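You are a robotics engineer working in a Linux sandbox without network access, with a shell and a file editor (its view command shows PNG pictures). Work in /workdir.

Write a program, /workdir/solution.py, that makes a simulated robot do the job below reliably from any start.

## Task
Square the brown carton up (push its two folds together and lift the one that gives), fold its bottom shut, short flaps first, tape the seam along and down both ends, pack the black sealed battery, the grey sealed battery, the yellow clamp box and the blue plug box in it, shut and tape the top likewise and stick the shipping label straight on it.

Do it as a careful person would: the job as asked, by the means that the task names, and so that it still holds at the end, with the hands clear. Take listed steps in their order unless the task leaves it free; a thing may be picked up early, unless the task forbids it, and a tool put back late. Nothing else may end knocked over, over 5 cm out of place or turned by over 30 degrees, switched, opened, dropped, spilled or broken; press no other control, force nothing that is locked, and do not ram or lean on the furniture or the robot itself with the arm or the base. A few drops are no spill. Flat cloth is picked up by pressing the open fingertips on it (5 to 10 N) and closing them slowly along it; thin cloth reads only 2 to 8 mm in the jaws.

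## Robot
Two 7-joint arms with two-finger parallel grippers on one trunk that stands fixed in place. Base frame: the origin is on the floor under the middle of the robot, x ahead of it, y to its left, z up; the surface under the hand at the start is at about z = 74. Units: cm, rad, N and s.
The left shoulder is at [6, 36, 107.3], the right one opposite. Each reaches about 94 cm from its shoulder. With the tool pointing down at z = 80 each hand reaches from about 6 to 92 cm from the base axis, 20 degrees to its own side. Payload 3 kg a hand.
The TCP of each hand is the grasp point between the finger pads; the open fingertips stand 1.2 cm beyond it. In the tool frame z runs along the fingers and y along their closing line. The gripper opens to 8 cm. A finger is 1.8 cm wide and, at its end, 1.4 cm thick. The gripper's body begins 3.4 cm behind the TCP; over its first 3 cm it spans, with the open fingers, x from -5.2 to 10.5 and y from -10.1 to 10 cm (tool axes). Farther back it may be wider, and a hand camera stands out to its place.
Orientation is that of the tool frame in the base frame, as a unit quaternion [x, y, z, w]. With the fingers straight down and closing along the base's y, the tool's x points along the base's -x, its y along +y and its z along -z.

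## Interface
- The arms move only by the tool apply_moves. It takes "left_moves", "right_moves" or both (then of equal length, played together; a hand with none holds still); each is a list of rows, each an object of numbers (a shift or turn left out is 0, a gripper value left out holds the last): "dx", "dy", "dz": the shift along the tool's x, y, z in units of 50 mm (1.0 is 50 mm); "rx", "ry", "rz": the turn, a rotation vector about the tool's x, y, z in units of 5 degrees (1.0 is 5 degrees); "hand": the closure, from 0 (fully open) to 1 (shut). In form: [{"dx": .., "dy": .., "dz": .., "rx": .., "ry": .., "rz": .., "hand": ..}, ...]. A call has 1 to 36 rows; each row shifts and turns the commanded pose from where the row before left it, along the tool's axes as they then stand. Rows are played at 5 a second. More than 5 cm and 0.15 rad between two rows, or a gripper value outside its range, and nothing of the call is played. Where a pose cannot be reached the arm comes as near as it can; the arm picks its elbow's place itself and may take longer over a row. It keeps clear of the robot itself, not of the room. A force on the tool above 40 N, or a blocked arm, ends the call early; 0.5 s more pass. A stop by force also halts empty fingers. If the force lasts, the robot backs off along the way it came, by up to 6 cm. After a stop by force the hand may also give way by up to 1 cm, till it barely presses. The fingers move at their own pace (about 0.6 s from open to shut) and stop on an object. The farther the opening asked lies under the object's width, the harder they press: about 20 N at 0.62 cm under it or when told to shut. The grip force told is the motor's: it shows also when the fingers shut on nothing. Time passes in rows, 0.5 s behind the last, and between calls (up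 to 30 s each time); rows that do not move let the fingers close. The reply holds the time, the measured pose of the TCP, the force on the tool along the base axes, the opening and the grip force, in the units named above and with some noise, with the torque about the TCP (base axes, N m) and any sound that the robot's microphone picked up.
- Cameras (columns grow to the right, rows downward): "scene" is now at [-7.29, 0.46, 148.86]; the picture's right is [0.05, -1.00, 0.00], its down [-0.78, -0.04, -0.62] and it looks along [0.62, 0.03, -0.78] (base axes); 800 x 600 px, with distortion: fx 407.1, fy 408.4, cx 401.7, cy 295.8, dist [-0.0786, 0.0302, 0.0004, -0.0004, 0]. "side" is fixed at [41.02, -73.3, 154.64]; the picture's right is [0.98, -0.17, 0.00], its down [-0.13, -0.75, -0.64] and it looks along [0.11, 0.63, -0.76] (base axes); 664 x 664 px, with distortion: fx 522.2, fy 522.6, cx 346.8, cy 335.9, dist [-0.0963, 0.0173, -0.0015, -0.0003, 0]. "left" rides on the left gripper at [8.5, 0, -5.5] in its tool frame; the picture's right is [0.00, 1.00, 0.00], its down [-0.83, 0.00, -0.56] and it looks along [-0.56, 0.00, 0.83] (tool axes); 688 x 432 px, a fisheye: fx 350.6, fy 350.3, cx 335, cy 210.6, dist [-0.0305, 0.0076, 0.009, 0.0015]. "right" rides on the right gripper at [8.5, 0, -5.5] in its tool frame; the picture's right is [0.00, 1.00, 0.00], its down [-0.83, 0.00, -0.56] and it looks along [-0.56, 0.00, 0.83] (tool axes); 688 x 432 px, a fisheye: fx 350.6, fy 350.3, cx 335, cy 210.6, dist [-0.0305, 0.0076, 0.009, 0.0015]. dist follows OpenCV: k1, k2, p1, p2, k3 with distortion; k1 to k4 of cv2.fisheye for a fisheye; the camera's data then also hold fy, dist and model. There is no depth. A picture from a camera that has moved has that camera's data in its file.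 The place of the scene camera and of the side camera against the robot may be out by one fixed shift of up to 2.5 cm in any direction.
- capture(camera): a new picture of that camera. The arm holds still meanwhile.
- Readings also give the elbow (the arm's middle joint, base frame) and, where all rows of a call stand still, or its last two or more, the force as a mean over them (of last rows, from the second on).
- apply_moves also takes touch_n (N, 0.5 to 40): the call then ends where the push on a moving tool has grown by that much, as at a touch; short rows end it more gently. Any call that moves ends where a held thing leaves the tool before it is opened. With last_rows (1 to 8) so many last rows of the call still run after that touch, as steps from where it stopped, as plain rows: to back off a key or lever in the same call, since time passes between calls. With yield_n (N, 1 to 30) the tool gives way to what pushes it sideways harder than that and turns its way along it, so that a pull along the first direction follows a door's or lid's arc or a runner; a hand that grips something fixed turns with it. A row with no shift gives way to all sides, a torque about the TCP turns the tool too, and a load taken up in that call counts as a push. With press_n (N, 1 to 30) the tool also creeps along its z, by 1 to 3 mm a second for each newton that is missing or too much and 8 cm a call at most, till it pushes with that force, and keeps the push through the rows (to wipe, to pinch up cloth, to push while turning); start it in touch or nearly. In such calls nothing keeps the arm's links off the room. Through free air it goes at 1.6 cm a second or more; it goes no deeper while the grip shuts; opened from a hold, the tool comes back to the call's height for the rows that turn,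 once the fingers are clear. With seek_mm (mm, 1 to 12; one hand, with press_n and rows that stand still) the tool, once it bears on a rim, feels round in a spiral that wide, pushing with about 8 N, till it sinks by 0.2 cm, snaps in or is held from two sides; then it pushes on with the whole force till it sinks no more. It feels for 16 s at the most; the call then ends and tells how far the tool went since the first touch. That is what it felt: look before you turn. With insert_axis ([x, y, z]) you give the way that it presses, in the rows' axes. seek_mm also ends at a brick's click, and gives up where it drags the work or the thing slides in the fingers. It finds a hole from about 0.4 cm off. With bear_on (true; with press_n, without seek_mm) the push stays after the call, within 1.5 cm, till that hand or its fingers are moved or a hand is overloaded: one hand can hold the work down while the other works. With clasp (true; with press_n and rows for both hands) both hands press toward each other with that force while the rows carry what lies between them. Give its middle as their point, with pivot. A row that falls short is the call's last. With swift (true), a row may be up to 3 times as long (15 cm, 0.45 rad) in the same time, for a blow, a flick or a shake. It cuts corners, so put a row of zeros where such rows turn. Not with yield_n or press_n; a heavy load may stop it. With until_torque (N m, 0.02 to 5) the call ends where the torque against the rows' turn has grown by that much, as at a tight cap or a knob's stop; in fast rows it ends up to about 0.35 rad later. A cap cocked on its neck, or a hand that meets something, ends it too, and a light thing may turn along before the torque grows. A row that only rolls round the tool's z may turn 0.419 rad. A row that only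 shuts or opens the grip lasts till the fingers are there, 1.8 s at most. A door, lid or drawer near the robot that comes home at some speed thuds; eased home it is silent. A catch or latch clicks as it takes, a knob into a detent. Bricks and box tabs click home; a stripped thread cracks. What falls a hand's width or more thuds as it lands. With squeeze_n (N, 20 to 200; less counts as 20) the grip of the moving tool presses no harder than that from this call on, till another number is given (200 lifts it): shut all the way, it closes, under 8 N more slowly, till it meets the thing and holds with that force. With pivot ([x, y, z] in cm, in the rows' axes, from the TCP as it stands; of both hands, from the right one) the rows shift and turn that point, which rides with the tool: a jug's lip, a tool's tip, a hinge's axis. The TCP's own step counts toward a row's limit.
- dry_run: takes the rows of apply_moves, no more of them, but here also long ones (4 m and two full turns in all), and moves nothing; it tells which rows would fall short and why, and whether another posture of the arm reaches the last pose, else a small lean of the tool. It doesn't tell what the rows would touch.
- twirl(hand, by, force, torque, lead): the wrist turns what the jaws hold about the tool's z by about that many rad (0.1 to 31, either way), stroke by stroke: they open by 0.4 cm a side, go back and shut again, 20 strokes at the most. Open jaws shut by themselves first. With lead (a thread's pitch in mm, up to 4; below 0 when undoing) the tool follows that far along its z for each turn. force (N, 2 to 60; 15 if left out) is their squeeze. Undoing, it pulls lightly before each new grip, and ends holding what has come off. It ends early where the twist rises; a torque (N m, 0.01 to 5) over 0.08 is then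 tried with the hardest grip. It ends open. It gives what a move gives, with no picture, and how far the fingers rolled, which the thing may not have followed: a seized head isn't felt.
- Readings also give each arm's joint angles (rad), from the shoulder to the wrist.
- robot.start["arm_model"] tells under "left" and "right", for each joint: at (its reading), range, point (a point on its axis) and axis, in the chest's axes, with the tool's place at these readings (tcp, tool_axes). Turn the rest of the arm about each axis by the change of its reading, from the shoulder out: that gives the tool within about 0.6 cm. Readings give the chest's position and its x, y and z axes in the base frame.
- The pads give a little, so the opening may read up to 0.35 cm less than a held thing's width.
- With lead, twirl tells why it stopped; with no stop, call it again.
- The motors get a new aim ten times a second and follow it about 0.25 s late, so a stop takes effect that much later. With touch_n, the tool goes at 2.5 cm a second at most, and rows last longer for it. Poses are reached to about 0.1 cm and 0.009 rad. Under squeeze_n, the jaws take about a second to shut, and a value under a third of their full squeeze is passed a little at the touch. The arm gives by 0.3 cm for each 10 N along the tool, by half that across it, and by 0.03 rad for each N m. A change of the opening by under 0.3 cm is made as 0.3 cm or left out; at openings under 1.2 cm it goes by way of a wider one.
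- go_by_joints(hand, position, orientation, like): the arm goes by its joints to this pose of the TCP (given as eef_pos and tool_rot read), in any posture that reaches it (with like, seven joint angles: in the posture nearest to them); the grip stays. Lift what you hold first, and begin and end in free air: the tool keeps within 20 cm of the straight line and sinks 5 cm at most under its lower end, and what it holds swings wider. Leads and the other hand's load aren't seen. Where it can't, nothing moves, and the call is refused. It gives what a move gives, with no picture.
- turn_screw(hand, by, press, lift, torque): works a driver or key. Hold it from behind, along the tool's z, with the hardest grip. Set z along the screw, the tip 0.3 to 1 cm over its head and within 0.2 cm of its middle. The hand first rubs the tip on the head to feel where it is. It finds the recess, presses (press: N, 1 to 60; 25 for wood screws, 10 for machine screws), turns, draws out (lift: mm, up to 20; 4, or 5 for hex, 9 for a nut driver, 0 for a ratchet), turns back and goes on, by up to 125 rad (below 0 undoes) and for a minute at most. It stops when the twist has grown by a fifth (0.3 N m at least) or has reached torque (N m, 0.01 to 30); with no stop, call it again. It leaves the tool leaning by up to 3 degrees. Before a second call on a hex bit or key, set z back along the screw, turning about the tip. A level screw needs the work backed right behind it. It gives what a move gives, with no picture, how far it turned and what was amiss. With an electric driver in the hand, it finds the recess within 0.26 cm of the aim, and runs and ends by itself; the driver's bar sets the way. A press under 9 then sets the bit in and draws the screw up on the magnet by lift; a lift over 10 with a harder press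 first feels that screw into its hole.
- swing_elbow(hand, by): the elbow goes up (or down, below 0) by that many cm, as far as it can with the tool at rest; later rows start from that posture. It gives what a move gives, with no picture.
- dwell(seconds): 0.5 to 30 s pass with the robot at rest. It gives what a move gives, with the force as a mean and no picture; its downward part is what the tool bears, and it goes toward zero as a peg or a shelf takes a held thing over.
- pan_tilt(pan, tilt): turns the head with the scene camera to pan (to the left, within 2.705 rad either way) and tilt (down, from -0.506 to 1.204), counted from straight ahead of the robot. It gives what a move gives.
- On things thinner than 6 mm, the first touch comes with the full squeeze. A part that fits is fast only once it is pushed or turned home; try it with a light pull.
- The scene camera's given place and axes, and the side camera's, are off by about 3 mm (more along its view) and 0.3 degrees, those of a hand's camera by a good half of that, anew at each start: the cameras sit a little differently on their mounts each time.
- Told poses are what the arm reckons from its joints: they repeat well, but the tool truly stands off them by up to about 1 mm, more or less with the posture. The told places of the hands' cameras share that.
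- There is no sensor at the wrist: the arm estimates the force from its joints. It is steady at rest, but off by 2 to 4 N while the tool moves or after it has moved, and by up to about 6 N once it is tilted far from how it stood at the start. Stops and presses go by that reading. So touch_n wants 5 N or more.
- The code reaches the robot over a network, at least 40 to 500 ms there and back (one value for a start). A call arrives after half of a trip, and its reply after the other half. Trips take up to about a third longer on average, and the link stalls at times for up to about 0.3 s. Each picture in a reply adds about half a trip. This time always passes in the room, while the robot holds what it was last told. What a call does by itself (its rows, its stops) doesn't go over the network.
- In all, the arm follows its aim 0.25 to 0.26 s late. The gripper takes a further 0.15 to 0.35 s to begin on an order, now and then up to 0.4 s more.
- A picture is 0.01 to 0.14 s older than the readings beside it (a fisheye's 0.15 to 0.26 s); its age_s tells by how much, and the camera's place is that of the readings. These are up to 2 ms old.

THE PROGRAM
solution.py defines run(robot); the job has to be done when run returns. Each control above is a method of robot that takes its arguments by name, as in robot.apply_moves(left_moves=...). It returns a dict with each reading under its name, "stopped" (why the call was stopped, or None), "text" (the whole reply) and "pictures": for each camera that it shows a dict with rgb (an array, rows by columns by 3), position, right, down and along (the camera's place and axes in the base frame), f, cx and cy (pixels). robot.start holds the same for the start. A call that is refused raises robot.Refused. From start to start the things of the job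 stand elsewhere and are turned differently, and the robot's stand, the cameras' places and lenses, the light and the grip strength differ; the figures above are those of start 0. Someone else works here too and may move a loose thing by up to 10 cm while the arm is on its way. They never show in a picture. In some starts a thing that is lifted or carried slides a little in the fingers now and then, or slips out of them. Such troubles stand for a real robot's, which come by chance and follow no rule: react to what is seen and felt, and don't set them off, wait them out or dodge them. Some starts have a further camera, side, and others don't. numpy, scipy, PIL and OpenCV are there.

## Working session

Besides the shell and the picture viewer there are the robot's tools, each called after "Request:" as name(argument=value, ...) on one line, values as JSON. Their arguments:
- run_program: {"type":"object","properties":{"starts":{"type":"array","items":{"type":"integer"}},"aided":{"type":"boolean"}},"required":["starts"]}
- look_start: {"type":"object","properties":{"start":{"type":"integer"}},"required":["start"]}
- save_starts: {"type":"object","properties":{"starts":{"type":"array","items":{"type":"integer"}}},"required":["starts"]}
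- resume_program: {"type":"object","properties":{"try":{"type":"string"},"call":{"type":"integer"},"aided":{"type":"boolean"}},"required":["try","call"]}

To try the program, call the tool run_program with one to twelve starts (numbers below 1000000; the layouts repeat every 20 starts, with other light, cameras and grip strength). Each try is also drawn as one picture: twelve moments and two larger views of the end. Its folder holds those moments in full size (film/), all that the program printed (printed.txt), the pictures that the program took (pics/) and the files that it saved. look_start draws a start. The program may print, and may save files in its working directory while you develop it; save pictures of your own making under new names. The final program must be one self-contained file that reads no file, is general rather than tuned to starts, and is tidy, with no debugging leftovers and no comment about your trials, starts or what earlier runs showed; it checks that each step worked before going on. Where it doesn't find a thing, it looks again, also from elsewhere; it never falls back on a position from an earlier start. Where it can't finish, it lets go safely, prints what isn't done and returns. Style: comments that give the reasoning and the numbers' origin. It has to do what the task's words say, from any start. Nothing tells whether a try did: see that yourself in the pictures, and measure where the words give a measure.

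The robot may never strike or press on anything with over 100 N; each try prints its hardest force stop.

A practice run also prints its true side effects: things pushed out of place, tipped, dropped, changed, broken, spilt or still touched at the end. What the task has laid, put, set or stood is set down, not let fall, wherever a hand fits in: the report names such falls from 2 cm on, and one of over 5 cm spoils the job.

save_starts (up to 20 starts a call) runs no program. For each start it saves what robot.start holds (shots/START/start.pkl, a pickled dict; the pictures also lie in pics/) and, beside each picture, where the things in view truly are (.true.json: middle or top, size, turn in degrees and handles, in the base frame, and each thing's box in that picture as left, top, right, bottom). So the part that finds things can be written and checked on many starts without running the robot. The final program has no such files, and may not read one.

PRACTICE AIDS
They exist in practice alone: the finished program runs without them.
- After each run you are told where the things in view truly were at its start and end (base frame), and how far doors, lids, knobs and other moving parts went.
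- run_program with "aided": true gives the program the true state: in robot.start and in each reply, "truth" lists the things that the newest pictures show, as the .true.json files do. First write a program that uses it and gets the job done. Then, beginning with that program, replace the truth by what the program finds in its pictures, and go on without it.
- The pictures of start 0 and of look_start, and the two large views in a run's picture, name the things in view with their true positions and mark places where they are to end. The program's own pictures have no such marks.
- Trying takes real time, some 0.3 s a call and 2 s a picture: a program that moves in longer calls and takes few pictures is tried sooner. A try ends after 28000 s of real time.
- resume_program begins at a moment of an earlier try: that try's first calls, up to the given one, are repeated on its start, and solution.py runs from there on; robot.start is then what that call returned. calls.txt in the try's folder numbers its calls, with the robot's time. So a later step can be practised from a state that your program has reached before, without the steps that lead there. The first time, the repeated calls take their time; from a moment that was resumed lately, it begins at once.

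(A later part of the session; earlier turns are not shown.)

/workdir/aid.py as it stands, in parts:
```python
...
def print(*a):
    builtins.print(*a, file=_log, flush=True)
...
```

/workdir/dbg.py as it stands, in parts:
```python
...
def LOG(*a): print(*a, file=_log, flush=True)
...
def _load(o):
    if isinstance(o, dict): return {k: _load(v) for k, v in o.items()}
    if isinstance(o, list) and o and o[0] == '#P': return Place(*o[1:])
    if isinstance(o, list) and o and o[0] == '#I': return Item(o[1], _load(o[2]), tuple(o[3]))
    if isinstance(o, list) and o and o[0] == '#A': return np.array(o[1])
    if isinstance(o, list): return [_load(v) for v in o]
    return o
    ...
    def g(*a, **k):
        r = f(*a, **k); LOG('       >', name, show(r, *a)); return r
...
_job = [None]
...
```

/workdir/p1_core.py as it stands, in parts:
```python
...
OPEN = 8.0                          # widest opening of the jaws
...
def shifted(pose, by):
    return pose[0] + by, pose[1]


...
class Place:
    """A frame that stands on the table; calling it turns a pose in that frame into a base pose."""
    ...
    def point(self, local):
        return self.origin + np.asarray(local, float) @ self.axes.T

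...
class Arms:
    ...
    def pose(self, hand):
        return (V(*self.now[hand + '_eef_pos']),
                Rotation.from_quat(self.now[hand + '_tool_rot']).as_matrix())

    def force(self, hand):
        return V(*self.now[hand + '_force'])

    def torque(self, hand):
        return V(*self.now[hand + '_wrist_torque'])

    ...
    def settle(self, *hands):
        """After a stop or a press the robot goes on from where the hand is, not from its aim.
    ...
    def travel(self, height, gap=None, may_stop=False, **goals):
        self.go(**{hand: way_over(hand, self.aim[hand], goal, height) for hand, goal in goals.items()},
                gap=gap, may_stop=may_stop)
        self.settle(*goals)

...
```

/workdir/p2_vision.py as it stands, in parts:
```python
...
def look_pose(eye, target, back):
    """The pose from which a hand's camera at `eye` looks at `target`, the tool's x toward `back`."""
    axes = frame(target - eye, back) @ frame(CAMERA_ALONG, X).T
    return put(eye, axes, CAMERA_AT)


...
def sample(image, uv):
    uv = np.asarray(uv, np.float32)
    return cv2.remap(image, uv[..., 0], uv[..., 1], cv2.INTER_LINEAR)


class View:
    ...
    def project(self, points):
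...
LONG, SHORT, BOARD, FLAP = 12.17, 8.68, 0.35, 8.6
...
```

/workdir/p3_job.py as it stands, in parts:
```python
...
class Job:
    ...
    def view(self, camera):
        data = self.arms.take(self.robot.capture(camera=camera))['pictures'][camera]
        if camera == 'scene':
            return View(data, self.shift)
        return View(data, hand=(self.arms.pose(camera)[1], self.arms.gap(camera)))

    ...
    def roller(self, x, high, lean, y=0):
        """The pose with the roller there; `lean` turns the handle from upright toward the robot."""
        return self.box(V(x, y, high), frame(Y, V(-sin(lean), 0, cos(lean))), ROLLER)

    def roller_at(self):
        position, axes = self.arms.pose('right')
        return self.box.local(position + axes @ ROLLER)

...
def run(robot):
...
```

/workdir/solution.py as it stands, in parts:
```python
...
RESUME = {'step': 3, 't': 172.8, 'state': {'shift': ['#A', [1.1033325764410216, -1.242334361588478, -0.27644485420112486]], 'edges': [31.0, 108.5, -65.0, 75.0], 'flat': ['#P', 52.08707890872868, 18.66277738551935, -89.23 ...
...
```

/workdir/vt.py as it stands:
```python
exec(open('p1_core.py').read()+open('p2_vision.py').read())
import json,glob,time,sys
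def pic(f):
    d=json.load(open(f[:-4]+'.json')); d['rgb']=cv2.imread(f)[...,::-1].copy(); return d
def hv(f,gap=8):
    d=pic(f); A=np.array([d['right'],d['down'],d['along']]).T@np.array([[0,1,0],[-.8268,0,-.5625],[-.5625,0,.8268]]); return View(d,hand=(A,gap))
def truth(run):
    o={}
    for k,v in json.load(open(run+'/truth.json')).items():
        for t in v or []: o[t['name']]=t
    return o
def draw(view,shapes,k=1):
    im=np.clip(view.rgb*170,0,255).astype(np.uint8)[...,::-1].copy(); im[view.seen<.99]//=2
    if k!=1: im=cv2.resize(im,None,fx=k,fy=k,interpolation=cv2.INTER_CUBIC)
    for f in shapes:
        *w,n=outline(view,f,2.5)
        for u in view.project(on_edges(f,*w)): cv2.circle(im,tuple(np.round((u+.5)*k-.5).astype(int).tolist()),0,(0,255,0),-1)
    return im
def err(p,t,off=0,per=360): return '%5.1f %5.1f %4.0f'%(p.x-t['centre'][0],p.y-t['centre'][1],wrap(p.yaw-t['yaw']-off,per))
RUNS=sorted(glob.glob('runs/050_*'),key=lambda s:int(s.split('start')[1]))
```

View /workdir/runs/055_start5/film.png

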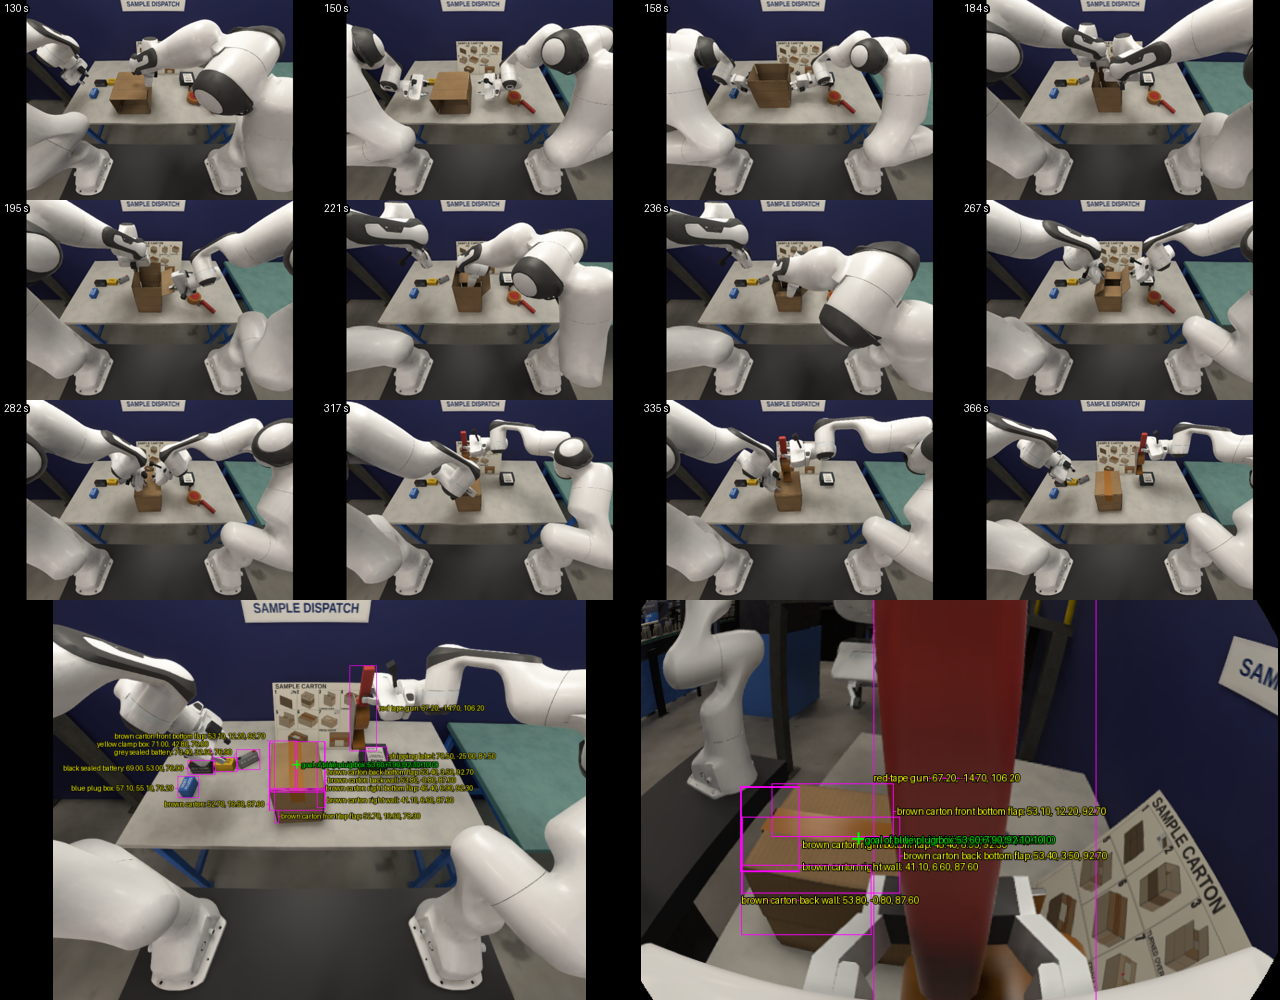

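```bash
cd /workdir && grep -l 'snap' runs/*/*.txt | tr '\n' ' '; for f in $(grep -l 'snap' runs/0[234]*/log.txt); do echo "== $f"; grep -B5 -A2 snap $f | cut -c1-210; done | tail -70
```

```text
runs/022_start5/printed.txt runs/036_start5/log.txt runs/045_start5/log.txt runs/055_start5/log.txt == runs/036_start5/log.txt
corner [-13.7   0.2  -1. ] lean 55 [-13.8   0.1  -1.1] [-0.4, -0.1, -3.4] 0.18 None 
in [-13.4   0.2  -1.9] lean 53 [-13.7   0.2  -2.1] [-3.7, 0.5, -3.1] 0.62 None 
d3 [-13.4   0.1  -3.8] lean 54 [-13.5   0.1  -4.1] [-3.4, 0.2, -3.1] 0.77 rip 
down [-13.4   0.2  -5.8] lean 54 [-13.5   0.2  -6.1] [-3.2, 0.0, -2.8] 0.81 None 
48 [-13.4   0.2  -5.8] lean 46 [-13.6   0.1  -6. ] [-4.1, -1.4, -4.6] 0.76 None 
42 [-13.4   0.2  -5.8] lean 40 [-13.7   0.1  -6. ] [-5.6, 0.4, -4.0] 1.01 snap 
38 [-13.6   0.1  -5.8] lean 37 [-13.7   0.1  -5.9] [-5.3, -0.5, -3.2] 1.07 None 
34 [-13.6   0.2  -5.6] lean 32 [-13.9   0.1  -5.8] [-9.9, -0.5, 0.6] 1.05 None 
== runs/045_start5/log.txt
-12 B[49.0, 3.3, 74.8] y1 fb=90 ft=90 kb=90 kt=90 lb=90 lt=90 rt=90 w=87 | [-5.6, 5.0, 12.9] [0.1, -1.1, 0.3] 
      [-12.1   0.    1.2] ('lean 50', array([-12.2,   0.1,   1.1])) None [0.983, -0.257, -0.106, 2.939, 2.393, 1.206, -0.593]
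corner B[49.0, 3.3, 74.8] y1 fb=90 ft=90 kb=90 kt=90 lb=90 lt=90 rt=90 w=87 | [-5.0, 4.4, 12.2] [-2.6, -1.0, -4.5] 
      [-13.5  -0.1  -1.9] ('lean 53', array([-13.6,   0. ,  -2.2])) rip [0.997, -0.126, -0.077, 2.967, 2.47, 1.326, -0.761]
down B[49.0, 3.3, 74.8] y1 fb=90 ft=90 kb=90 kt=90 lb=90 lt=90 rt=90 w=87 | [-4.4, 4.8, 15.6] [-4.5, -1.4, -3.9] 
      [-13.4   0.   -7.3] ('lean 53', array([-13.6,   0. ,  -7.6])) rip, snap, rip [0.972, 0.129, -0.08, 2.916, 2.463, 1.501, -0.871]
cut B[49.2, 3.2, 74.8] y1 fb=90 ft=90 kb=90 kt=90 lb=90 lt=90 rt=90 w=87 | [1.6, 3.7, 13.2] [-11.5, -1.2, -0.5] 
      [-14.    0.2  -7.1] ('lean 37', array([-14.3,   0.2,  -7.4])) None [0.913, 0.021, -0.119, 2.873, 2.339, 1.4, -0.476]
off B[49.2, 3.2, 74.8] y1 fb=90 ft=90 kb=90 kt=90 lb=90 lt=90 rt=90 w=87 | [0.4, 4.7, 14.3] [0.9, -1.4, -5.2] 
      [-17.8  -3.9   3.1] ('lean 34', array([-18.2,  -3.8,   2.8])) snap [1.326, -0.656, -0.506, 3.03, 2.264, 0.86, -0.325]
back B[49.2, 3.2, 74.8] y1 fb=90 ft=90 kt=90 lb=90 lt=90 rt=90 w=87 | [-0.6, -0.1, -1.0] [-0.3, 0.2, -5.5] 
      [ 14.4 -30.3  -6.5] ('lean 89', array([ 14.3, -34.4, -11. ])) None [2.267, -0.421, -2.454, 2.621, -0.963, 0.319, 0.096]
```

```bash
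cd /workdir && ls runs/055_start5/film runs/055_start5; cat v | head -20; sed -n '/^def run/,$p' runs/036*/solution.py; cat runs/036*/log.txt | cut -c1-150; cat runs/022*/printed.txt | cut -c1-250 | head -40
```

```text
runs/055_start5:
calls.txt
film
film.png
log.txt
pics
pics.jsonl
printed.txt
solution.py
steps.jsonl

runs/055_start5/film:
00_130s.png
01_150s.png
02_158s.png
03_184s.png
04_195s.png
05_221s.png
06_236s.png
07_267s.png
08_282s.png
09_317s.png
10_335s.png
11_366s.png
def run(robot):
    b = Bot(robot); top=18.83; c=V(49.1,3.4,74); b.snap('scene')
    def Gp(x,h,l=8,y=0): return gunpose(c+x*X+y*Y+(top+h)*Z,n=-l)
    def go(t,*w,**k):
        r=b.go(right=list(w),**{**dict(step=.6,turn=3),**k}); print(t,np.round(roller(b)-c-top*Z,1),*gtrue(b,c+top*Z),b.last['right_force'],b.last['right_wrist_torque'][1],r.get('heard'),r['stopped'] or ''); return r
    go(-5,Gp(-5,1.05,20),step=.8)
    go(-12,Gp(-12.3,1.1,50),step=.8)
    go('corner',Gp(-13.2,.9,52),Gp(-13.9,0,55),Gp(-13.8,-.8,55))
    go('in',Gp(-13.2,-1.5,55))
    go('d3',Gp(-13.2,-3.5,55))
    go('down',Gp(-13.2,-5.5,55))
    for l in (48,42,38,34,30):
        if go(l,Gp(-13.2,-5.5,l),turn=2)['stopped']: break
    go('off',Gp(-15,-5.5,30))
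    go('off2',Gp(-17,-3,30))
    go('off3',Gp(-18,0,30,-8),step=1); b.snap('scene'); sb(b)
-5 [-4.5  0.2  1.3] lean 21 [-4.7  0.2  1.1] [2.2, -0.1, 6.1] -0.33 rip, rip 
-12 [-12.1   0.1   1.1] lean 51 [-11.9   0.1   1.2] [1.1, 0.1, 0.4] -0.09 rip, rip, rip 
corner [-13.7   0.2  -1. ] lean 55 [-13.8   0.1  -1.1] [-0.4, -0.1, -3.4] 0.18 None 
in [-13.4   0.2  -1.9] lean 53 [-13.7   0.2  -2.1] [-3.7, 0.5, -3.1] 0.62 None 
d3 [-13.4   0.1  -3.8] lean 54 [-13.5   0.1  -4.1] [-3.4, 0.2, -3.1] 0.77 rip 
down [-13.4   0.2  -5.8] lean 54 [-13.5   0.2  -6.1] [-3.2, 0.0, -2.8] 0.81 None 
48 [-13.4   0.2  -5.8] lean 46 [-13.6   0.1  -6. ] [-4.1, -1.4, -4.6] 0.76 None 
42 [-13.4   0.2  -5.8] lean 40 [-13.7   0.1  -6. ] [-5.6, 0.4, -4.0] 1.01 snap 
38 [-13.6   0.1  -5.8] lean 37 [-13.7   0.1  -5.9] [-5.3, -0.5, -3.2] 1.07 None 
34 [-13.6   0.2  -5.6] lean 32 [-13.9   0.1  -5.8] [-9.9, -0.5, 0.6] 1.05 None 
30 [-13.8   0.3  -5.5] lean 27 [-14.4   0.2  -5.7] [-14.6, 0.2, 6.8] 1.19 None 
off [-14.8   0.1  -5.6] lean 29 [-15.3   0.   -5.9] [0.0, -1.4, -5.1] 0.24 None 
off2 [-16.9   0.1  -3.2] lean 29 [-17.3   0.   -3.4] [-0.1, -0.3, -4.7] 0.45 None 
off3 [-17.8  -7.9  -0.2] lean 29 [-18.3  -8.   -0.5] [0.1, -1.2, -4.1] 0.33 None 
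 B[49.7, 3.2, 92.1] y180 fb=90 kb=90 rb=90 | [3.3, 0.7, 15.8] [0.1, -1.2, -4.1] 
Traceback (most recent call last):
  File "solution.py", line 161, in run
    b = Bot(robot); b.snap('scene'); c,yaw=box(b); sb(b,'start')
                                           ~~~^^^
  File "solution.py", line 148, in box
    t=T(b)['brown carton inside']; return V(t['top'][0],t['top'][1],74), t['yaw']
      ~~~~^^^^^^^^^^^^^^^^^^^^^^^
KeyError: 'brown carton inside'cat: v: Is a directory
```

```bash
cd /workdir && python3 - <<'E'
import cv2
im=cv2.imread('runs/055_start5/film/11_366s.png'); print(im.shape)
a=cv2.resize(im[200:400,300:520],None,fx=3.5,fy=3.5,interpolation=cv2.INTER_CUBIC)
cv2.imwrite('v/a.png',a)
E
```

```text
(400, 640, 3)
```

View /workdir/v/a.png

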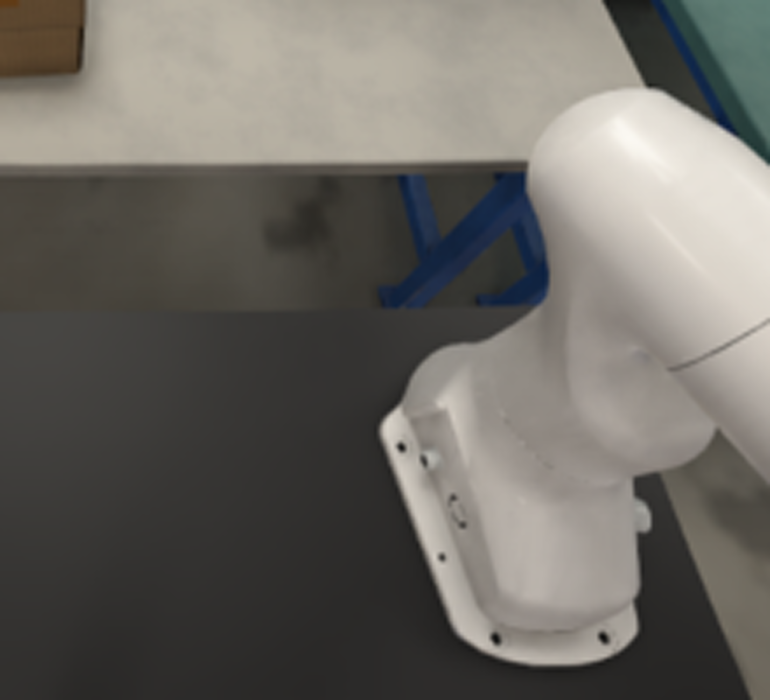

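```bash
cd /workdir && python3 - <<'E'
s=open('mk').read()
s=s.replace("    if a and a[0].startswith('last=')","    ex=open('/workdir/'+a.pop(0)[2:]).read() if a and a[0].startswith('x=') else ''\n    if a and a[0].startswith('last=')")
s=s.replace("%(res,last)\n","%(res,last)\n    if ex: src+=ex+'\\ndef run(robot):\\n    j=Job(robot); _job[0]=j; vars(j).update(_load(RESUME[\"state\"])); experiment(j,j.arms)\\n'\n")
open('mk','w').write(s)
E
cat > x1.py <<'E'
def experiment(j,a):
    b=j.box
    a.travel(30,OPEN,left=look_pose(b.point((-26,10,32)),b.point((-12,0,14)),-X+Y)); j.view('left')
    a.travel(34,OPEN,left=look_pose(b.point((24,18,32)),b.point((12,0,14)),Y)); j.view('left')
    j.view('right')
E
./mk x=x1.py 055 4; tail -32 runs/055_start5/calls.txt | tr '\n' ';'; cat mont.py
```

```text
try 055_start5 call 113
115 292.0 s capture;116 295.6 s apply_moves;117 295.7 s capture;118 298.3 s apply_moves;119 300.7 s apply_moves;120 302.1 s apply_moves;121 304.5 s apply_moves;122 306.9 s apply_moves;123 308.6 s apply_moves;124 316.5 s apply_moves;125 317.6 s apply_moves;126 318.6 s apply_moves;127 319.6 s apply_moves;128 320.5 s apply_moves;129 324.1 s apply_moves;130 324.9 s apply_moves;131 328.8 s apply_moves;132 331.6 s apply_moves;133 333.0 s apply_moves;134 334.6 s apply_moves;135 342.6 s apply_moves;136 347.0 s apply_moves;137 347.9 s apply_moves;138 348.9 s apply_moves;139 349.7 s apply_moves;140 351.9 s apply_moves;141 355.2 s apply_moves;142 356.4 s apply_moves;143 357.6 s apply_moves;144 358.9 s apply_moves;145 362.7 s apply_moves;146 366.3 s apply_moves;import sys, cv2, numpy as np
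def mont(files, out, cols=3, w=None, crop=None):
    ims=[]
    for f in files:
        im=cv2.imread(f)
        if crop: im=im[crop[1]:crop[3],crop[0]:crop[2]]
        if w: im=cv2.resize(im,(w,int(im.shape[0]*w/im.shape[1])),interpolation=cv2.INTER_AREA if w<im.shape[1] else cv2.INTER_CUBIC)
        im=im.copy()
        cv2.putText(im,f[-28:],(3,14),0,0.45,(0,255,255),1)
        ims.append(im)
    H=max(i.shape[0] for i in ims); W=max(i.shape[1] for i in ims)
    rows=(len(ims)+cols-1)//cols
    M=np.zeros((rows*H,cols*W,3),np.uint8)
    for k,i in enumerate(ims):
        M[k//cols*H:k//cols*H+i.shape[0],k%cols*W:k%cols*W+i.shape[1]]=i
    cv2.imwrite(out,M)
if __name__=='__main__':
    mont(sys.argv[4:],sys.argv[1],int(sys.argv[2]),int(sys.argv[3]) or None)
```

Request:
resume_program(try="055_start5", call=146)

```text
start 5: the program crashed; ended at 373 s after 3 calls; force stops 0; side effects: pk gun is still touched; picture: runs/056_start5/film.png
truly, at the start (base frame, cm): brown carton middle [49.0, 13.3, 74.2], turned -86.0 degrees; black sealed battery middle [53.5, 33.4, 76.9], turned 175.0 degrees; brown carton inside top [44.5, 13.0, 82.8], turned -86.0 degrees; grey sealed battery middle [73.4, 32.6, 76.9], turned -49.0 degrees; yellow clamp box middle [46.4, 51.3, 76.0], turned 40.0 degrees; blue plug box middle [70.5, 16.9, 76.2], turned -33.0 degrees; shipping label middle [70.5, -25.0, 81.5], turned -90.0 degrees; brown carton back top flap middle [59.5, -3.0, 75.2], turned to 0.0 degrees (shut 90.0, open 0.0); brown carton back wall middle [50.1, -3.6, 75.2], turned to 178.0 degrees (shut 90.0, open 0.0); brown carton front top flap middle [58.3, 13.9, 74.2], turned to 0.0 degrees (shut 90.0, open 0.0); brown carton left top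 flap middle [57.7, 17.4, 74.9], turned to 0.0 degrees (shut 90.0, open 0.0); brown carton back bottom flap middle [40.7, -4.2, 75.2], turned to 0.0 degrees (shut 90.0, open 0.0); brown carton left wall middle [48.8, 16.8, 74.9], turned to 2.0 degrees (shut 90.0, open 0.0); label feeder middle [73.1, -25.0, 77.7], turned -90.0 degrees; carton leaflet middle [92.9, 0.0, 87.3], turned -90.0 degrees; brown carton front bottom flap middle [39.6, 12.7, 74.2], turned to 0.0 degrees (shut 90.0, open 0.0)
truly, at the end (base frame, cm): brown carton middle [52.7, 16.5, 87.6], turned -174.0 degrees; black sealed battery middle [69.0, 53.0, 76.9], turned 90.0 degrees; brown carton inside top [53.6, 7.9, 92.1], turned -174.0 degrees; grey sealed battery middle [73.4, 32.6, 76.9], turned -49.0 degrees; yellow clamp box middle [71.0, 42.8, 76.0], turned -90.0 degrees; blue plug box middle [57.1, 55.1, 76.2], turned 0.0 degrees; shipping label middle [70.5, -25.0, 81.5], turned -90.0 degrees; red tape gun middle [67.1, -14.8, 106.2], turned -3.0 degrees; brown carton left bottom flap middle [61.1, 8.8, 92.3], turned to 90.0 degrees (shut 90.0, open 0.0); brown carton left wall middle [65.4, 9.1, 87.6], turned to 87.8 degrees (shut 90.0, open 0.0); brown carton front bottom flap middle [53.1, 12.2, 92.7], turned to 90.3 degrees (shut 90.0, open 0.0); brown carton back bottom flap middle [53.4, 3.5, 92.7], turned to 90.2 degrees (shut 90.0, open 0.0); brown carton back wall middle [53.8, -0.8, 87.6], turned to 92.2 degrees (shut 90.0, open 0.0); brown carton left top flap middle [65.4, 9.1, 78.7], turned to 0.0 degrees (shut 90.0, open 0.0); brown carton right bottom flap middle [45.4, 6.9, 92.3], turned to 90.0 degrees (shut 90.0, open 0.0); brown carton front top flap middle [52.7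, 16.6, 78.3], turned to -0.7 degrees (shut 90.0, open 0.0)
truly, parts that move: brown carton back top flap turns from 90 (shut) to 0 (open) degrees: 0 at the start, -0.3 to 3 on the way, 2.5 at the end; brown carton back wall turns from 90 (shut) to 0 (open) degrees: 178 at the start, 90.2 to 178 on the way, 92.2 at the end; brown carton front top flap turns from 90 (shut) to 0 (open) degrees: 0 at the start, -2.1 to 2.4 on the way, -0.7 at the end; brown carton left top flap turns from 90 (shut) to 0 (open) degrees: 0 at the start, 0 to 0 on the way, 0 at the end; brown carton back bottom flap turns from 90 (shut) to 0 (open) degrees: 0 at the start, -63.2 to 90.3 on the way, 90.2 at the end; brown carton left wall turns from 90 (shut) to 0 (open) degrees: 2 at the start, 2 to 89.8 on the way, 87.8 at the end; brown carton front bottom flap turns from 90 (shut) to 0 (open) degrees: 0 at the start, -0.6 to 90.3 on the way, 90.3 at the end; brown carton left bottom flap turns from 90 (shut) to 0 (open) degrees: 0.2 at the start, 0.2 to 113.5 on the way, 90 at the end
Traceback (most recent call last):
  File "solution.py", line 1713, in run
    j=Job(robot); _job[0]=j; vars(j).update(_load(RESUME["state"])); experiment(j,j.arms)
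                                                                     ~~~~~~~~~~^^^^^^^^^^
  File "solution.py", line 1709, in experiment
    a.travel(34,OPEN,left=look_pose(b.point((24,18,32)),b.point((12,0,14)),Y)); j.view('left')
    ~~~~~~~~^^^^^^^^^^^^^^^^^^^^^^^^^^^^^^^^^^^^^^^^^^^^^^^^^^^^^^^^^^^^^^^^^^
  File "solution.py", line 243, in travel
    self.go(**{hand: way_over(hand, self.aim[hand], goal, height) for hand, goal in goals.items()},
    ~~~~~~~^^^^^^^^^^^^^^^^^^^^^^^^^^^^^^^^^^^^^^^^^^^^^^^^^^^^^^^^^^^^^^^^^^^^^^^^^^^^^^^^^^^^^^^^
  File "solution.py", line 1632, in go
    try: return _go(self, left, right, **k)
                ~~~^^^^^^^^^^^^^^^^^^^^^^^^
  File "solution.py", line 236, in go
    raise Trouble(stopped)
<run_path>.Trouble: left hand out of reach, approached as far as the arm can row 12 (row 12: the arm is stretched; short by 1.8 cm and 0.052 rad)
```

```bash
cd /workdir && ls runs/056*/pics; python3 mont.py v/a.png 2 688 $(ls runs/056*/pics/*left.png | tail -2)
```

```text
186_left.json
186_left.png
```

View /workdir/v/a.png

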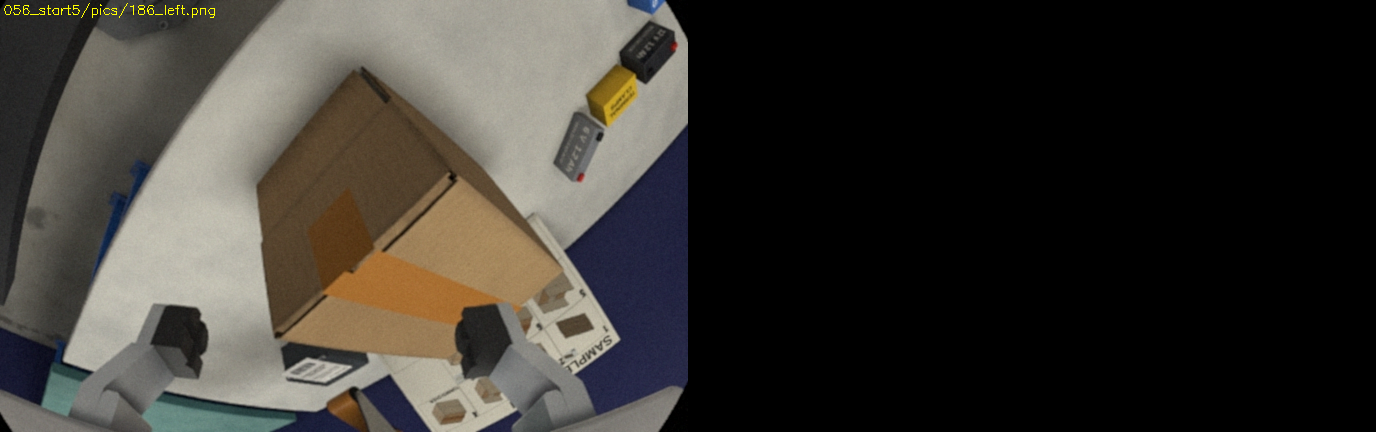

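```bash
cd /workdir && ls runs/055*/pics/*.png | tail -3; python3 - <<'E'
exec(open('vt.py').read())
f=sorted(glob.glob('runs/055*/pics/*right.png'))[-1]; v=hv(f); g=Place(49.55,-30.7,35)
xs=np.arange(-4,20,.04); ys=np.arange(8,-10,-.04)
out=[]
for z in (5.5,):
    P=g.point(np.dstack([*np.meshgrid(xs,ys),np.full((len(ys),len(xs)),z)]))
    im=sample(cv2.imread(f),v.project(P)); im=np.clip(im*1.5,0,255).astype(np.uint8)
    for x in range(0,20,2): cv2.putText(im,str(x),(int((x+4)/.04)-4,12),0,.4,(255,0,0)); im[:20,int((x+4)/.04)]=0
    for y in range(-8,8,2): cv2.putText(im,str(y),(2,int((8-y)/.04)),0,.4,(255,0,0)); im[int((8-y)/.04),:20]=0
    cv2.circle(im,(int((14.2+4)/.04),int((8+4.98)/.04)),int(1.3/.04),(0,255,0),1)
    out.append(im)
cv2.imwrite('v/a.png',np.hstack(out))
E
```

```text
runs/055_start5/pics/146_left.png
runs/055_start5/pics/147_right.png
runs/055_start5/pics/149_right.png
```

View /workdir/v/a.png

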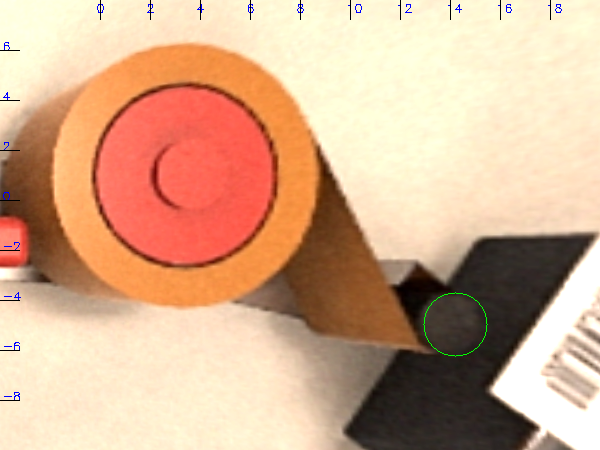

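```bash
cd /workdir && cat > x1.py <<'E'
def experiment(j,a):
    j.box=Place(52.6,8.1,4.7); top=j.crease+1.5*BOARD; x=-12.85
    a.aim['right']=j.roller(x,top-1.5,65)
    def go(dx,h,l,**k):
        a.go(right=j.roller(x+dx,top+h,l),step=.7,turn=4,may_stop=True)
        p,R=a.pose('right'); g=j.box.axes.T@R[:,0]
        LOG('#',dx,h,l,np.round(j.roller_at()-top*Z,2),'lean %.1f'%math.degrees(math.atan2(-g[0],g[2])),np.round(a.force('right')),np.round(a.torque('right')[1],2),a.heard)
        return 'snap' in a.heard
    def lay(d): go(-1,-2,65); go(0.1,-2,65); go(0.1,d,65)
    def leave():
        for p in ((-1.5,-6,45),(-3,-6,45),(-3,-3,45)): go(*p)
    LOG('# A press'); go(0.4,-6,65)
    for l in range(59,35,-3):
        if go(0.4,-6,l): break
    leave()
    LOG('# B slide down tilted'); lay(-5.5); go(-.9,-5.5,65); go(-.9,-5.5,44)
    for h in (-6.5,-7.5,-8.5,-9.5,-10.5):
        if go(-.9,h,44): break
    leave()
    LOG('# C light'); lay(-6)
    for l in range(59,35,-3):
        if go(0.1,-6,l): break
    leave()
    LOG('# D moving'); lay(-4)
    for k,l in enumerate(range(59,35,-3)):
        if go(0.1,-4-.5*k,l): break
    leave()
E
./mk x=x1.py 055 4
```

```text
try 055_start5 call 113
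```

Request:
resume_program(try="055_start5", call=139)

```text
start 5: the program ran to its end; ended at 417 s after 51 calls; force stops 0; side effects: pk carton front bottom is still touched; pk gun is still touched; picture: runs/057_start5/film.png
truly, at the start (base frame, cm): brown carton middle [49.0, 13.3, 74.2], turned -86.0 degrees; black sealed battery middle [53.5, 33.4, 76.9], turned 175.0 degrees; brown carton inside top [44.5, 13.0, 82.8], turned -86.0 degrees; grey sealed battery middle [73.4, 32.6, 76.9], turned -49.0 degrees; yellow clamp box middle [46.4, 51.3, 76.0], turned 40.0 degrees; blue plug box middle [70.5, 16.9, 76.2], turned -33.0 degrees; shipping label middle [70.5, -25.0, 81.5], turned -90.0 degrees; brown carton back top flap middle [59.5, -3.0, 75.2], turned to 0.0 degrees (shut 90.0, open 0.0); brown carton back wall middle [50.1, -3.6, 75.2], turned to 178.0 degrees (shut 90.0, open 0.0); brown carton front top flap middle [58.3, 13.9, 74.2], turned to 0.0 degrees (shut 90.0, open 0.0); brown carton left top flap middle [57.7, 17.4, 74.9], turned to 0.0 degrees (shut 90.0, open 0.0); brown carton back bottom flap middle [40.7, -4.2, 75.2], turned to 0.0 degrees (shut 90.0, open 0.0); brown carton left wall middle [48.8, 16.8, 74.9], turned to 2.0 degrees (shut 90.0, open 0.0); label feeder middle [73.1, -25.0, 77.7], turned -90.0 degrees; carton leaflet middle [92.9, 0.0, 87.3], turned -90.0 degrees; brown carton front bottom flap middle [39.6, 12.7, 74.2], turned to 0.0 degrees (shut 90.0, open 0.0)
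truly, at the end (base frame, cm): brown carton middle [52.8, 16.5, 87.6], turned -174.0 degrees; black sealed battery middle [69.0, 53.0, 76.9], turned 90.0 degrees; brown carton inside top [53.7, 7.8, 92.1], turned -174.0 degrees; grey sealed battery middle [73.4, 32.6, 76.9], turned -49.0 degrees; yellow clamp box middle [71.0, 42.8, 76.0], turned -90.0 degrees; blue plug box middle [57.1, 55.1, 76.2], turned 0.0 degrees; shipping label middle [70.5, -25.0, 81.5], turned -90.0 degrees; brown carton front bottom flap middle [53.3, 12.2, 92.7], turned to 90.3 degrees (shut 90.0, open 0.0); red tape gun middle [30.2, 6.1, 102.7], turned 4.0 degrees; brown carton right bottom flap middle [45.6, 6.8, 92.3], turned to 90.0 degrees (shut 90.0, open 0.0); brown carton back bottom flap middle [53.6, 3.4, 92.7], turned to 89.8 degrees (shut 90.0, open 0.0); brown carton left bottom flap middle [61.2, 8.8, 92.3], turned to 90.0 degrees (shut 90.0, open 0.0); brown carton right wall middle [41.3, 6.5, 87.6], turned to 87.8 degrees (shut 90.0, open 0.0); brown carton back wall middle [54.0, -0.9, 87.6], turned to 92.2 degrees (shut 90.0, open 0.0); brown carton front top flap middle [52.8, 16.5, 78.3], turned to -1.0 degrees (shut 90.0, open 0.0); brown carton left wall middle [65.5, 9.1, 87.6], turned to 87.8 degrees (shut 90.0, open 0.0)
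truly, parts that move: brown carton back top flap turns from 90 (shut) to 0 (open) degrees: 0 at the start, -0.3 to 3 on the way, 2.5 at the end; brown carton back wall turns from 90 (shut) to 0 (open) degrees: 178 at the start, 90.2 to 178 on the way, 92.2 at the end; brown carton front top flap turns from 90 (shut) to 0 (open) degrees: 0 at the start, -2.1 to 2.4 on the way, -1 at the end; brown carton left top flap turns from 90 (shut) to 0 (open) degrees: 0 at the start, 0 to 0 on the way, 0 at the end; brown carton back bottom flap turns from 90 (shut) to 0 (open) degrees: 0 at the start, -63.2 to 90.3 on the way, 89.8 at the end; brown carton left wall turns from 90 (shut) to 0 (open) degrees: 2 at the start, 2 to 89.8 on the way, 87.8 at the end; brown carton front bottom flap turns from 90 (shut) to 0 (open) degrees: 0 at the start, -0.6 to 90.3 on the way, 90.3 at the end; brown carton left bottom flap turns from 90 (shut) to 0 (open) degrees: 0.2 at the start, 0.2 to 113.5 on the way, 90 at the end
```

```bash
cd /workdir && ./lg 057 | grep '^#'
```

```text
# A press
# 0.4 -6 65 [-13.3   -0.13  -6.58] lean 63.9 [-6.  0. -3.] 1.34  rip
# 0.4 -6 59 [-13.24  -0.17  -6.57] lean 58.1 [-4. -1. -5.] 1.21  
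# 0.4 -6 56 [-13.22  -0.17  -6.57] lean 55.2 [-4. -0. -6.] 1.12  
# 0.4 -6 53 [-13.2   -0.16  -6.55] lean 52.3 [-6. -2. -5.] 1.11  
# 0.4 -6 50 [-13.15  -0.13  -6.47] lean 49.3 [-4. -1. -5.] 0.99  
# 0.4 -6 47 [-13.14  -0.13  -6.45] lean 46.4 [-4. -1. -4.] 1.11  
# 0.4 -6 44 [-13.13  -0.13  -6.45] lean 43.5 [-4. -1. -5.] 1.09  
# 0.4 -6 41 [-13.33  -0.14  -6.34] lean 40.3 [-7. -2. -2.] 1.04  snap
# -1.5 -6 45 [-14.71  -0.28  -6.37] lean 45.1 [ 0. -0. -4.] 0.45  
# -3 -6 45 [-16.18  -0.22  -6.38] lean 45.1 [ 1. -0. -5.] 0.46  
# -3 -3 45 [-16.19  -0.24  -3.37] lean 45.1 [-1.  0. -4.] 0.33  
# B slide down tilted
# -1 -2 65 [-14.26  -0.22  -2.4 ] lean 65.0 [ 1.  0. -4.] 0.3  
# 0.1 -2 65 [-13.27  -0.18  -2.5 ] lean 64.8 [-4. -0. -3.] 0.73  
# 0.1 -5.5 65 [-13.28  -0.14  -5.92] lean 64.7 [-3. -0. -4.] 0.91  rip
# -0.9 -5.5 65 [-14.04  -0.24  -5.78] lean 65.3 [ 1. -0. -5.] 0.51  
# -0.9 -5.5 44 [-13.92  -0.15  -5.75] lean 44.5 [-1. -0. -4.] 0.43  
# -0.9 -6.5 44 [-13.87  -0.18  -6.71] lean 44.6 [ 0. -1. -3.] 0.37  
# -0.9 -7.5 44 [-13.88  -0.15  -7.8 ] lean 44.5 [ 1.  0. -4.] 0.39  
# -0.9 -8.5 44 [-13.93  -0.14  -8.73] lean 44.5 [ 1. -0. -3.] 0.48  
# -0.9 -9.5 44 [-14.05  -0.15  -9.76] lean 44.5 [-2. -0. -3.] 0.47  
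# -0.9 -10.5 44 [-14.24  -0.24 -10.88] lean 43.9 [-4.  0. -3.] 0.84  
# -1.5 -6 45 [-14.71  -0.21  -6.38] lean 45.0 [ 0. -0. -5.] 0.51  
# -3 -6 45 [-16.11  -0.23  -6.33] lean 45.4 [ 0. -0. -4.] 0.37  
# -3 -3 45 [-16.02  -0.23  -3.36] lean 45.4 [ 0. -2. -4.] 0.37  
# C light
# -1 -2 65 [-14.09  -0.15  -2.4 ] lean 65.2 [ 1. -0. -4.] 0.58  
# 0.1 -2 65 [-13.26  -0.08  -2.58] lean 64.5 [-3. -1. -5.] 0.85  rip
# 0.1 -6 65 [-13.29  -0.18  -6.5 ] lean 64.5 [-2. -1. -4.] 0.65  rip
# 0.1 -6 59 [-13.24  -0.18  -6.43] lean 58.7 [-2. -1. -4.] 0.73  
# 0.1 -6 56 [-13.23  -0.17  -6.55] lean 55.6 [-4. -1. -4.] 1.0  
# 0.1 -6 53 [-13.17  -0.19  -6.42] lean 52.8 [-3. -1. -4.] 0.86  
# 0.1 -6 50 [-13.17  -0.15  -6.43] lean 49.9 [-3.  0. -5.] 0.9  
# 0.1 -6 47 [-13.16  -0.12  -6.41] lean 46.8 [-2. -1. -4.] 0.62  
# 0.1 -6 44 [-13.12  -0.12  -6.42] lean 43.8 [-2. -1. -5.] 0.67  
# 0.1 -6 41 [-13.29  -0.18  -6.37] lean 40.8 [-7. -1. -3.] 0.67  snap
# -1.5 -6 45 [-14.62  -0.27  -6.38] lean 45.1 [ 0. -1. -5.] 0.29  
# -3 -6 45 [-16.13  -0.25  -6.34] lean 45.1 [ 2.  0. -4.] 0.4  
# -3 -3 45 [-16.11  -0.26  -3.37] lean 45.1 [ 1. -1. -5.] 0.29  
# D moving
# -1 -2 65 [-14.15  -0.15  -2.49] lean 65.0 [ 0. -1. -3.] 0.56  
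# 0.1 -2 65 [-13.26  -0.13  -2.66] lean 64.4 [-3. -0. -4.] 0.84  rip
# 0.1 -4 65 [-13.26  -0.11  -4.55] lean 64.4 [-4.  0. -3.] 0.91  rip
# 0.1 -4.0 59 [-13.22  -0.15  -4.5 ] lean 58.6 [-3. -2. -4.] 0.71  
# 0.1 -4.5 56 [-13.2   -0.08  -4.99] lean 55.7 [-4.  0. -4.] 0.72  
# 0.1 -5.0 53 [-13.18  -0.19  -5.51] lean 52.6 [-3. -1. -5.] 0.63  
# 0.1 -5.5 50 [-13.15  -0.08  -5.94] lean 49.7 [-3. -0. -5.] 0.67  
# 0.1 -6.0 47 [-13.14  -0.08  -6.46] lean 46.8 [-2.  0. -4.] 0.65  
# 0.1 -6.5 44 [-13.08  -0.02  -6.9 ] lean 44.1 [-4. -2. -3.] 0.54  
# 0.1 -7.0 41 [-13.58  -0.08  -7.43] lean 40.4 [-11.  -0.  -0.] 0.72  
# 0.1 -7.5 38 [-1.37e+01 -1.00e-02 -7.75e+00] lean 37.7 [-19.  -2.   7.] 0.77  
# -1.5 -6 45 [-14.6   -0.15  -6.39] lean 45.0 [ 0. -1. -3.] 0.32  
# -3 -6 45 [-16.06  -0.18  -6.48] lean 45.0 [ 1. -0. -3.] 0.38  
# -3 -3 45 [-16.02  -0.14  -3.28] lean 45.5 [-1.  1. -4.] 0.39  
```

```bash
cd /workdir && cat > x1.py <<'E'
def experiment(j,a):
    j.box=Place(52.6,8.1,4.7); top=j.crease+1.5*BOARD; x=-12.85
    a.aim['right']=j.roller(x,top-1.5,65); yy=[0]
    def go(dx,h,l,show=True):
        a.go(right=j.roller(x+dx,top+h,l,yy[0]),step=.7,turn=4,may_stop=True)
        p,R=a.pose('right'); g=j.box.axes.T@R[:,0]; r=j.roller_at()-top*Z
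        if show and a.force('right')[0]<-5.5 or 'snap' in a.heard: LOG('#',dx,h,l,'x %.2f z %.2f'%(r[0],r[2]),'lean %.1f'%math.degrees(math.atan2(-g[0],g[2])),np.round(a.force('right')),a.heard)
        return 'snap' in a.heard
    def lay(d): go(-1.2,-1,65,0); go(0.1,-1,65,0); go(0.1,d,65,0)
    for k,(y,d) in enumerate(((0,5.5),(5.6,4),(-5.6,2.5),(-5.6,4.8),(-5.6,6),(-5.6,6.3),(-5.6,6.6),(-5.6,7.5))):
        LOG('# depth',d); yy[0]=y
        if k: go(-2,-3,50,0); lay(-d)
        else: go(0.1,-d,65)
        for l in (56,50,47,45,43.5,42,40.5,39,37):
            if go(0.1,-d,l): break
        else:
            LOG('# up')
            for h in (1,2,3):
                go(-.8,-d+h,50,0); go(0.1,-d+h,50,0)
                if go(0.1,-d+h,39): break
        go(-2,-d,48,0)
    a.go(right=j.roller(-18,top+3,35,-12)); a.settle('left'); a.go(left=shifted(a.aim['left'],8*Z)); b=j.box
    a.go(right=j.roller(-5,top+7,25,-24))
    a.travel(30,OPEN,left=look_pose(b.point((-26,10,32)),b.point((-12,0,14)),-X+Y)); j.view('left')
E
./mk x=x1.py 055 4
```

```text
try 055_start5 call 113
```

Request:
resume_program(try="055_start5", call=139)

```text
start 5: the program ran to its end; ended at 597 s after 174 calls; force stops 0; side effects: pk gun is still touched; picture: runs/058_start5/film.png
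truly, at the start (base frame, cm): brown carton middle [49.0, 13.3, 74.2], turned -86.0 degrees; black sealed battery middle [53.5, 33.4, 76.9], turned 175.0 degrees; brown carton inside top [44.5, 13.0, 82.8], turned -86.0 degrees; grey sealed battery middle [73.4, 32.6, 76.9], turned -49.0 degrees; yellow clamp box middle [46.4, 51.3, 76.0], turned 40.0 degrees; blue plug box middle [70.5, 16.9, 76.2], turned -33.0 degrees; shipping label middle [70.5, -25.0, 81.5], turned -90.0 degrees; brown carton back top flap middle [59.5, -3.0, 75.2], turned to 0.0 degrees (shut 90.0, open 0.0); brown carton back wall middle [50.1, -3.6, 75.2], turned to 178.0 degrees (shut 90.0, open 0.0); brown carton front top flap middle [58.3, 13.9, 74.2], turned to 0.0 degrees (shut 90.0, open 0.0); brown carton left top flap middle [57.7, 17.4, 74.9], turned to 0.0 degrees (shut 90.0, open 0.0); brown carton back bottom flap middle [40.7, -4.2, 75.2], turned to 0.0 degrees (shut 90.0, open 0.0); brown carton left wall middle [48.8, 16.8, 74.9], turned to 2.0 degrees (shut 90.0, open 0.0); label feeder middle [73.1, -25.0, 77.7], turned -90.0 degrees; carton leaflet middle [92.9, 0.0, 87.3], turned -90.0 degrees; brown carton front bottom flap middle [39.6, 12.7, 74.2], turned to 0.0 degrees (shut 90.0, open 0.0)
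truly, at the end (base frame, cm): brown carton middle [52.8, 16.7, 87.6], turned -172.0 degrees; black sealed battery middle [69.0, 53.0, 76.9], turned 90.0 degrees; brown carton inside top [54.0, 8.1, 92.1], turned -172.0 degrees; grey sealed battery middle [73.4, 32.6, 76.9], turned -49.0 degrees; yellow clamp box middle [71.0, 42.8, 76.0], turned -90.0 degrees; blue plug box middle [57.1, 55.1, 76.2], turned 0.0 degrees; shipping label middle [70.5, -25.0, 81.5], turned -90.0 degrees; red tape gun middle [47.6, -16.7, 114.0], turned -1.0 degrees; brown carton right bottom flap middle [45.9, 6.8, 92.3], turned to 90.0 degrees (shut 90.0, open 0.0); brown carton right wall middle [41.6, 6.4, 87.6], turned to 88.1 degrees (shut 90.0, open 0.0); brown carton front bottom flap middle [53.4, 12.4, 92.7], turned to 90.3 degrees (shut 90.0, open 0.0); brown carton back bottom flap middle [54.0, 3.7, 92.8], turned to 88.7 degrees (shut 90.0, open 0.0); brown carton right top flap middle [41.6, 6.4, 78.7], turned to 0.0 degrees (shut 90.0, open 0.0); brown carton back wall middle [54.6, -0.6, 87.6], turned to 91.9 degrees (shut 90.0, open 0.0); brown carton front top flap middle [52.8, 16.8, 78.3], turned to -1.1 degrees (shut 90.0, open 0.0); brown carton back top flap middle [54.6, -0.5, 78.3], turned to 0.7 degrees (shut 90.0, open 0.0)
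truly, parts that move: brown carton back top flap turns from 90 (shut) to 0 (open) degrees: 0 at the start, 0 to 0.7 on the way, 0.7 at the end; brown carton back wall turns from 90 (shut) to 0 (open) degrees: 178 at the start, 91.9 to 178 on the way, 91.9 at the end; brown carton front top flap turns from 90 (shut) to 0 (open) degrees: 0 at the start, -2.6 to 0 on the way, -1.1 at the end; brown carton left top flap turns from 90 (shut) to 0 (open) degrees: 0 at the start, 0 to 0 on the way, 0 at the end; brown carton back bottom flap turns from 90 (shut) to 0 (open) degrees: 0 at the start, 0 to 90.2 on the way, 88.7 at the end; brown carton left wall turns from 90 (shut) to 0 (open) degrees: 2 at the start, 2 to 88.1 on the way, 88.1 at the end; brown carton front bottom flap turns from 90 (shut) to 0 (open) degrees: 0 at the start, 0 to 90.3 on the way, 90.3 at the end; brown carton right bottom flap turns from 90 (shut) to 0 (open) degrees: 90 at the start, 90 to 90 on the way, 90 at the end
```

```bash
cd /workdir && ./lg 058 | grep '^#'; python3 - <<'E'
exec(open('vt.py').read())
f=sorted(glob.glob('runs/058*/pics/*left.png'))[-1]; v=hv(f); g=Place(53.3,7.8,5.5)
ys=np.arange(10,-10,-.04); zs=np.arange(20,6,-.04); Yy,Zz=np.meshgrid(ys,zs)
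im=sample(cv2.imread(f),v.project(g.point(np.dstack([Yy*0-12.35,Yy,Zz])))); im=np.clip(im*2.2,0,255).astype(np.uint8)
for d in range(0,12): r=int((20-18.83+d)/.04); im[r,:25]=255; cv2.putText(im,str(d),(26,r+4),0,.4,(255,255,255))
cv2.imwrite('v/a.png',im)
E
```

```text
# depth 5.5
# 0.1 -5.5 42 x -13.24 z -5.91 lean 41.9 [-3. -1. -5.]  snap
# depth 4
# 0.1 -4 47 x -13.53 z -4.44 lean 46.8 [-8. -2. -3.]  
# 0.1 -4 45 x -13.74 z -4.35 lean 44.8 [-14.  -3.  -2.]  
# 0.1 -4 43.5 x -13.90 z -4.33 lean 43.3 [-18.  -4.   1.]  
# 0.1 -4 42 x -14.03 z -4.29 lean 41.9 [-21.  -5.   3.]  
# 0.1 -4 40.5 x -14.20 z -4.20 lean 40.3 [-24.  -4.   5.]  
# 0.1 -4 39 x -14.26 z -4.15 lean 39.1 [-30.  -8.   7.]  
# 0.1 -4 37 x -14.64 z -4.03 lean 36.6 [-34. -10.  11.]  
# up
# 0.1 -3 39 x -14.53 z -3.52 lean 37.8 [-24.  -5.   3.]  
# depth 2.5
# up
# depth 4.8
# 0.1 -4.8 37 x -13.40 z -5.28 lean 36.7 [-6. -2. -4.]  
# up
# depth 6
# 0.1 -6 40.5 x -13.33 z -6.44 lean 40.6 [-6.  0. -1.]  
# 0.1 -6 39 x -13.50 z -6.44 lean 38.9 [-9. -1. -0.]  
# 0.1 -6 37 x -13.74 z -6.47 lean 36.5 [-10.  -2.   0.]  
# up
# depth 6.3
# 0.1 -6.3 40.5 x -13.39 z -6.76 lean 40.5 [-8. -2. -1.]  
# 0.1 -6.3 39 x -13.56 z -6.78 lean 38.9 [-13.  -2.   1.]  
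# 0.1 -6.3 37 x -13.73 z -6.77 lean 36.5 [-11.  -0.   1.]  
# up
# depth 6.6
# 0.1 -6.6 40.5 x -13.51 z -7.16 lean 40.3 [-8. -2. -1.]  
# 0.1 -6.6 39 x -13.72 z -7.15 lean 38.5 [-10.  -2.   0.]  
# 0.1 -6.6 37 x -13.79 z -7.12 lean 36.4 [-13.  -3.   1.]  
# up
# depth 7.5
# 0.1 -7.5 42 x -13.52 z -8.09 lean 42.0 [-8. -1. -1.]  
# 0.1 -7.5 40.5 x -13.67 z -8.06 lean 40.3 [-11.  -2.  -1.]  
# 0.1 -7.5 39 x -13.77 z -8.07 lean 38.6 [-13.  -3.   1.]  
# 0.1 -7.5 37 x -13.65 z -8.01 lean 36.8 [-12.  -2.   2.]  
# up
```

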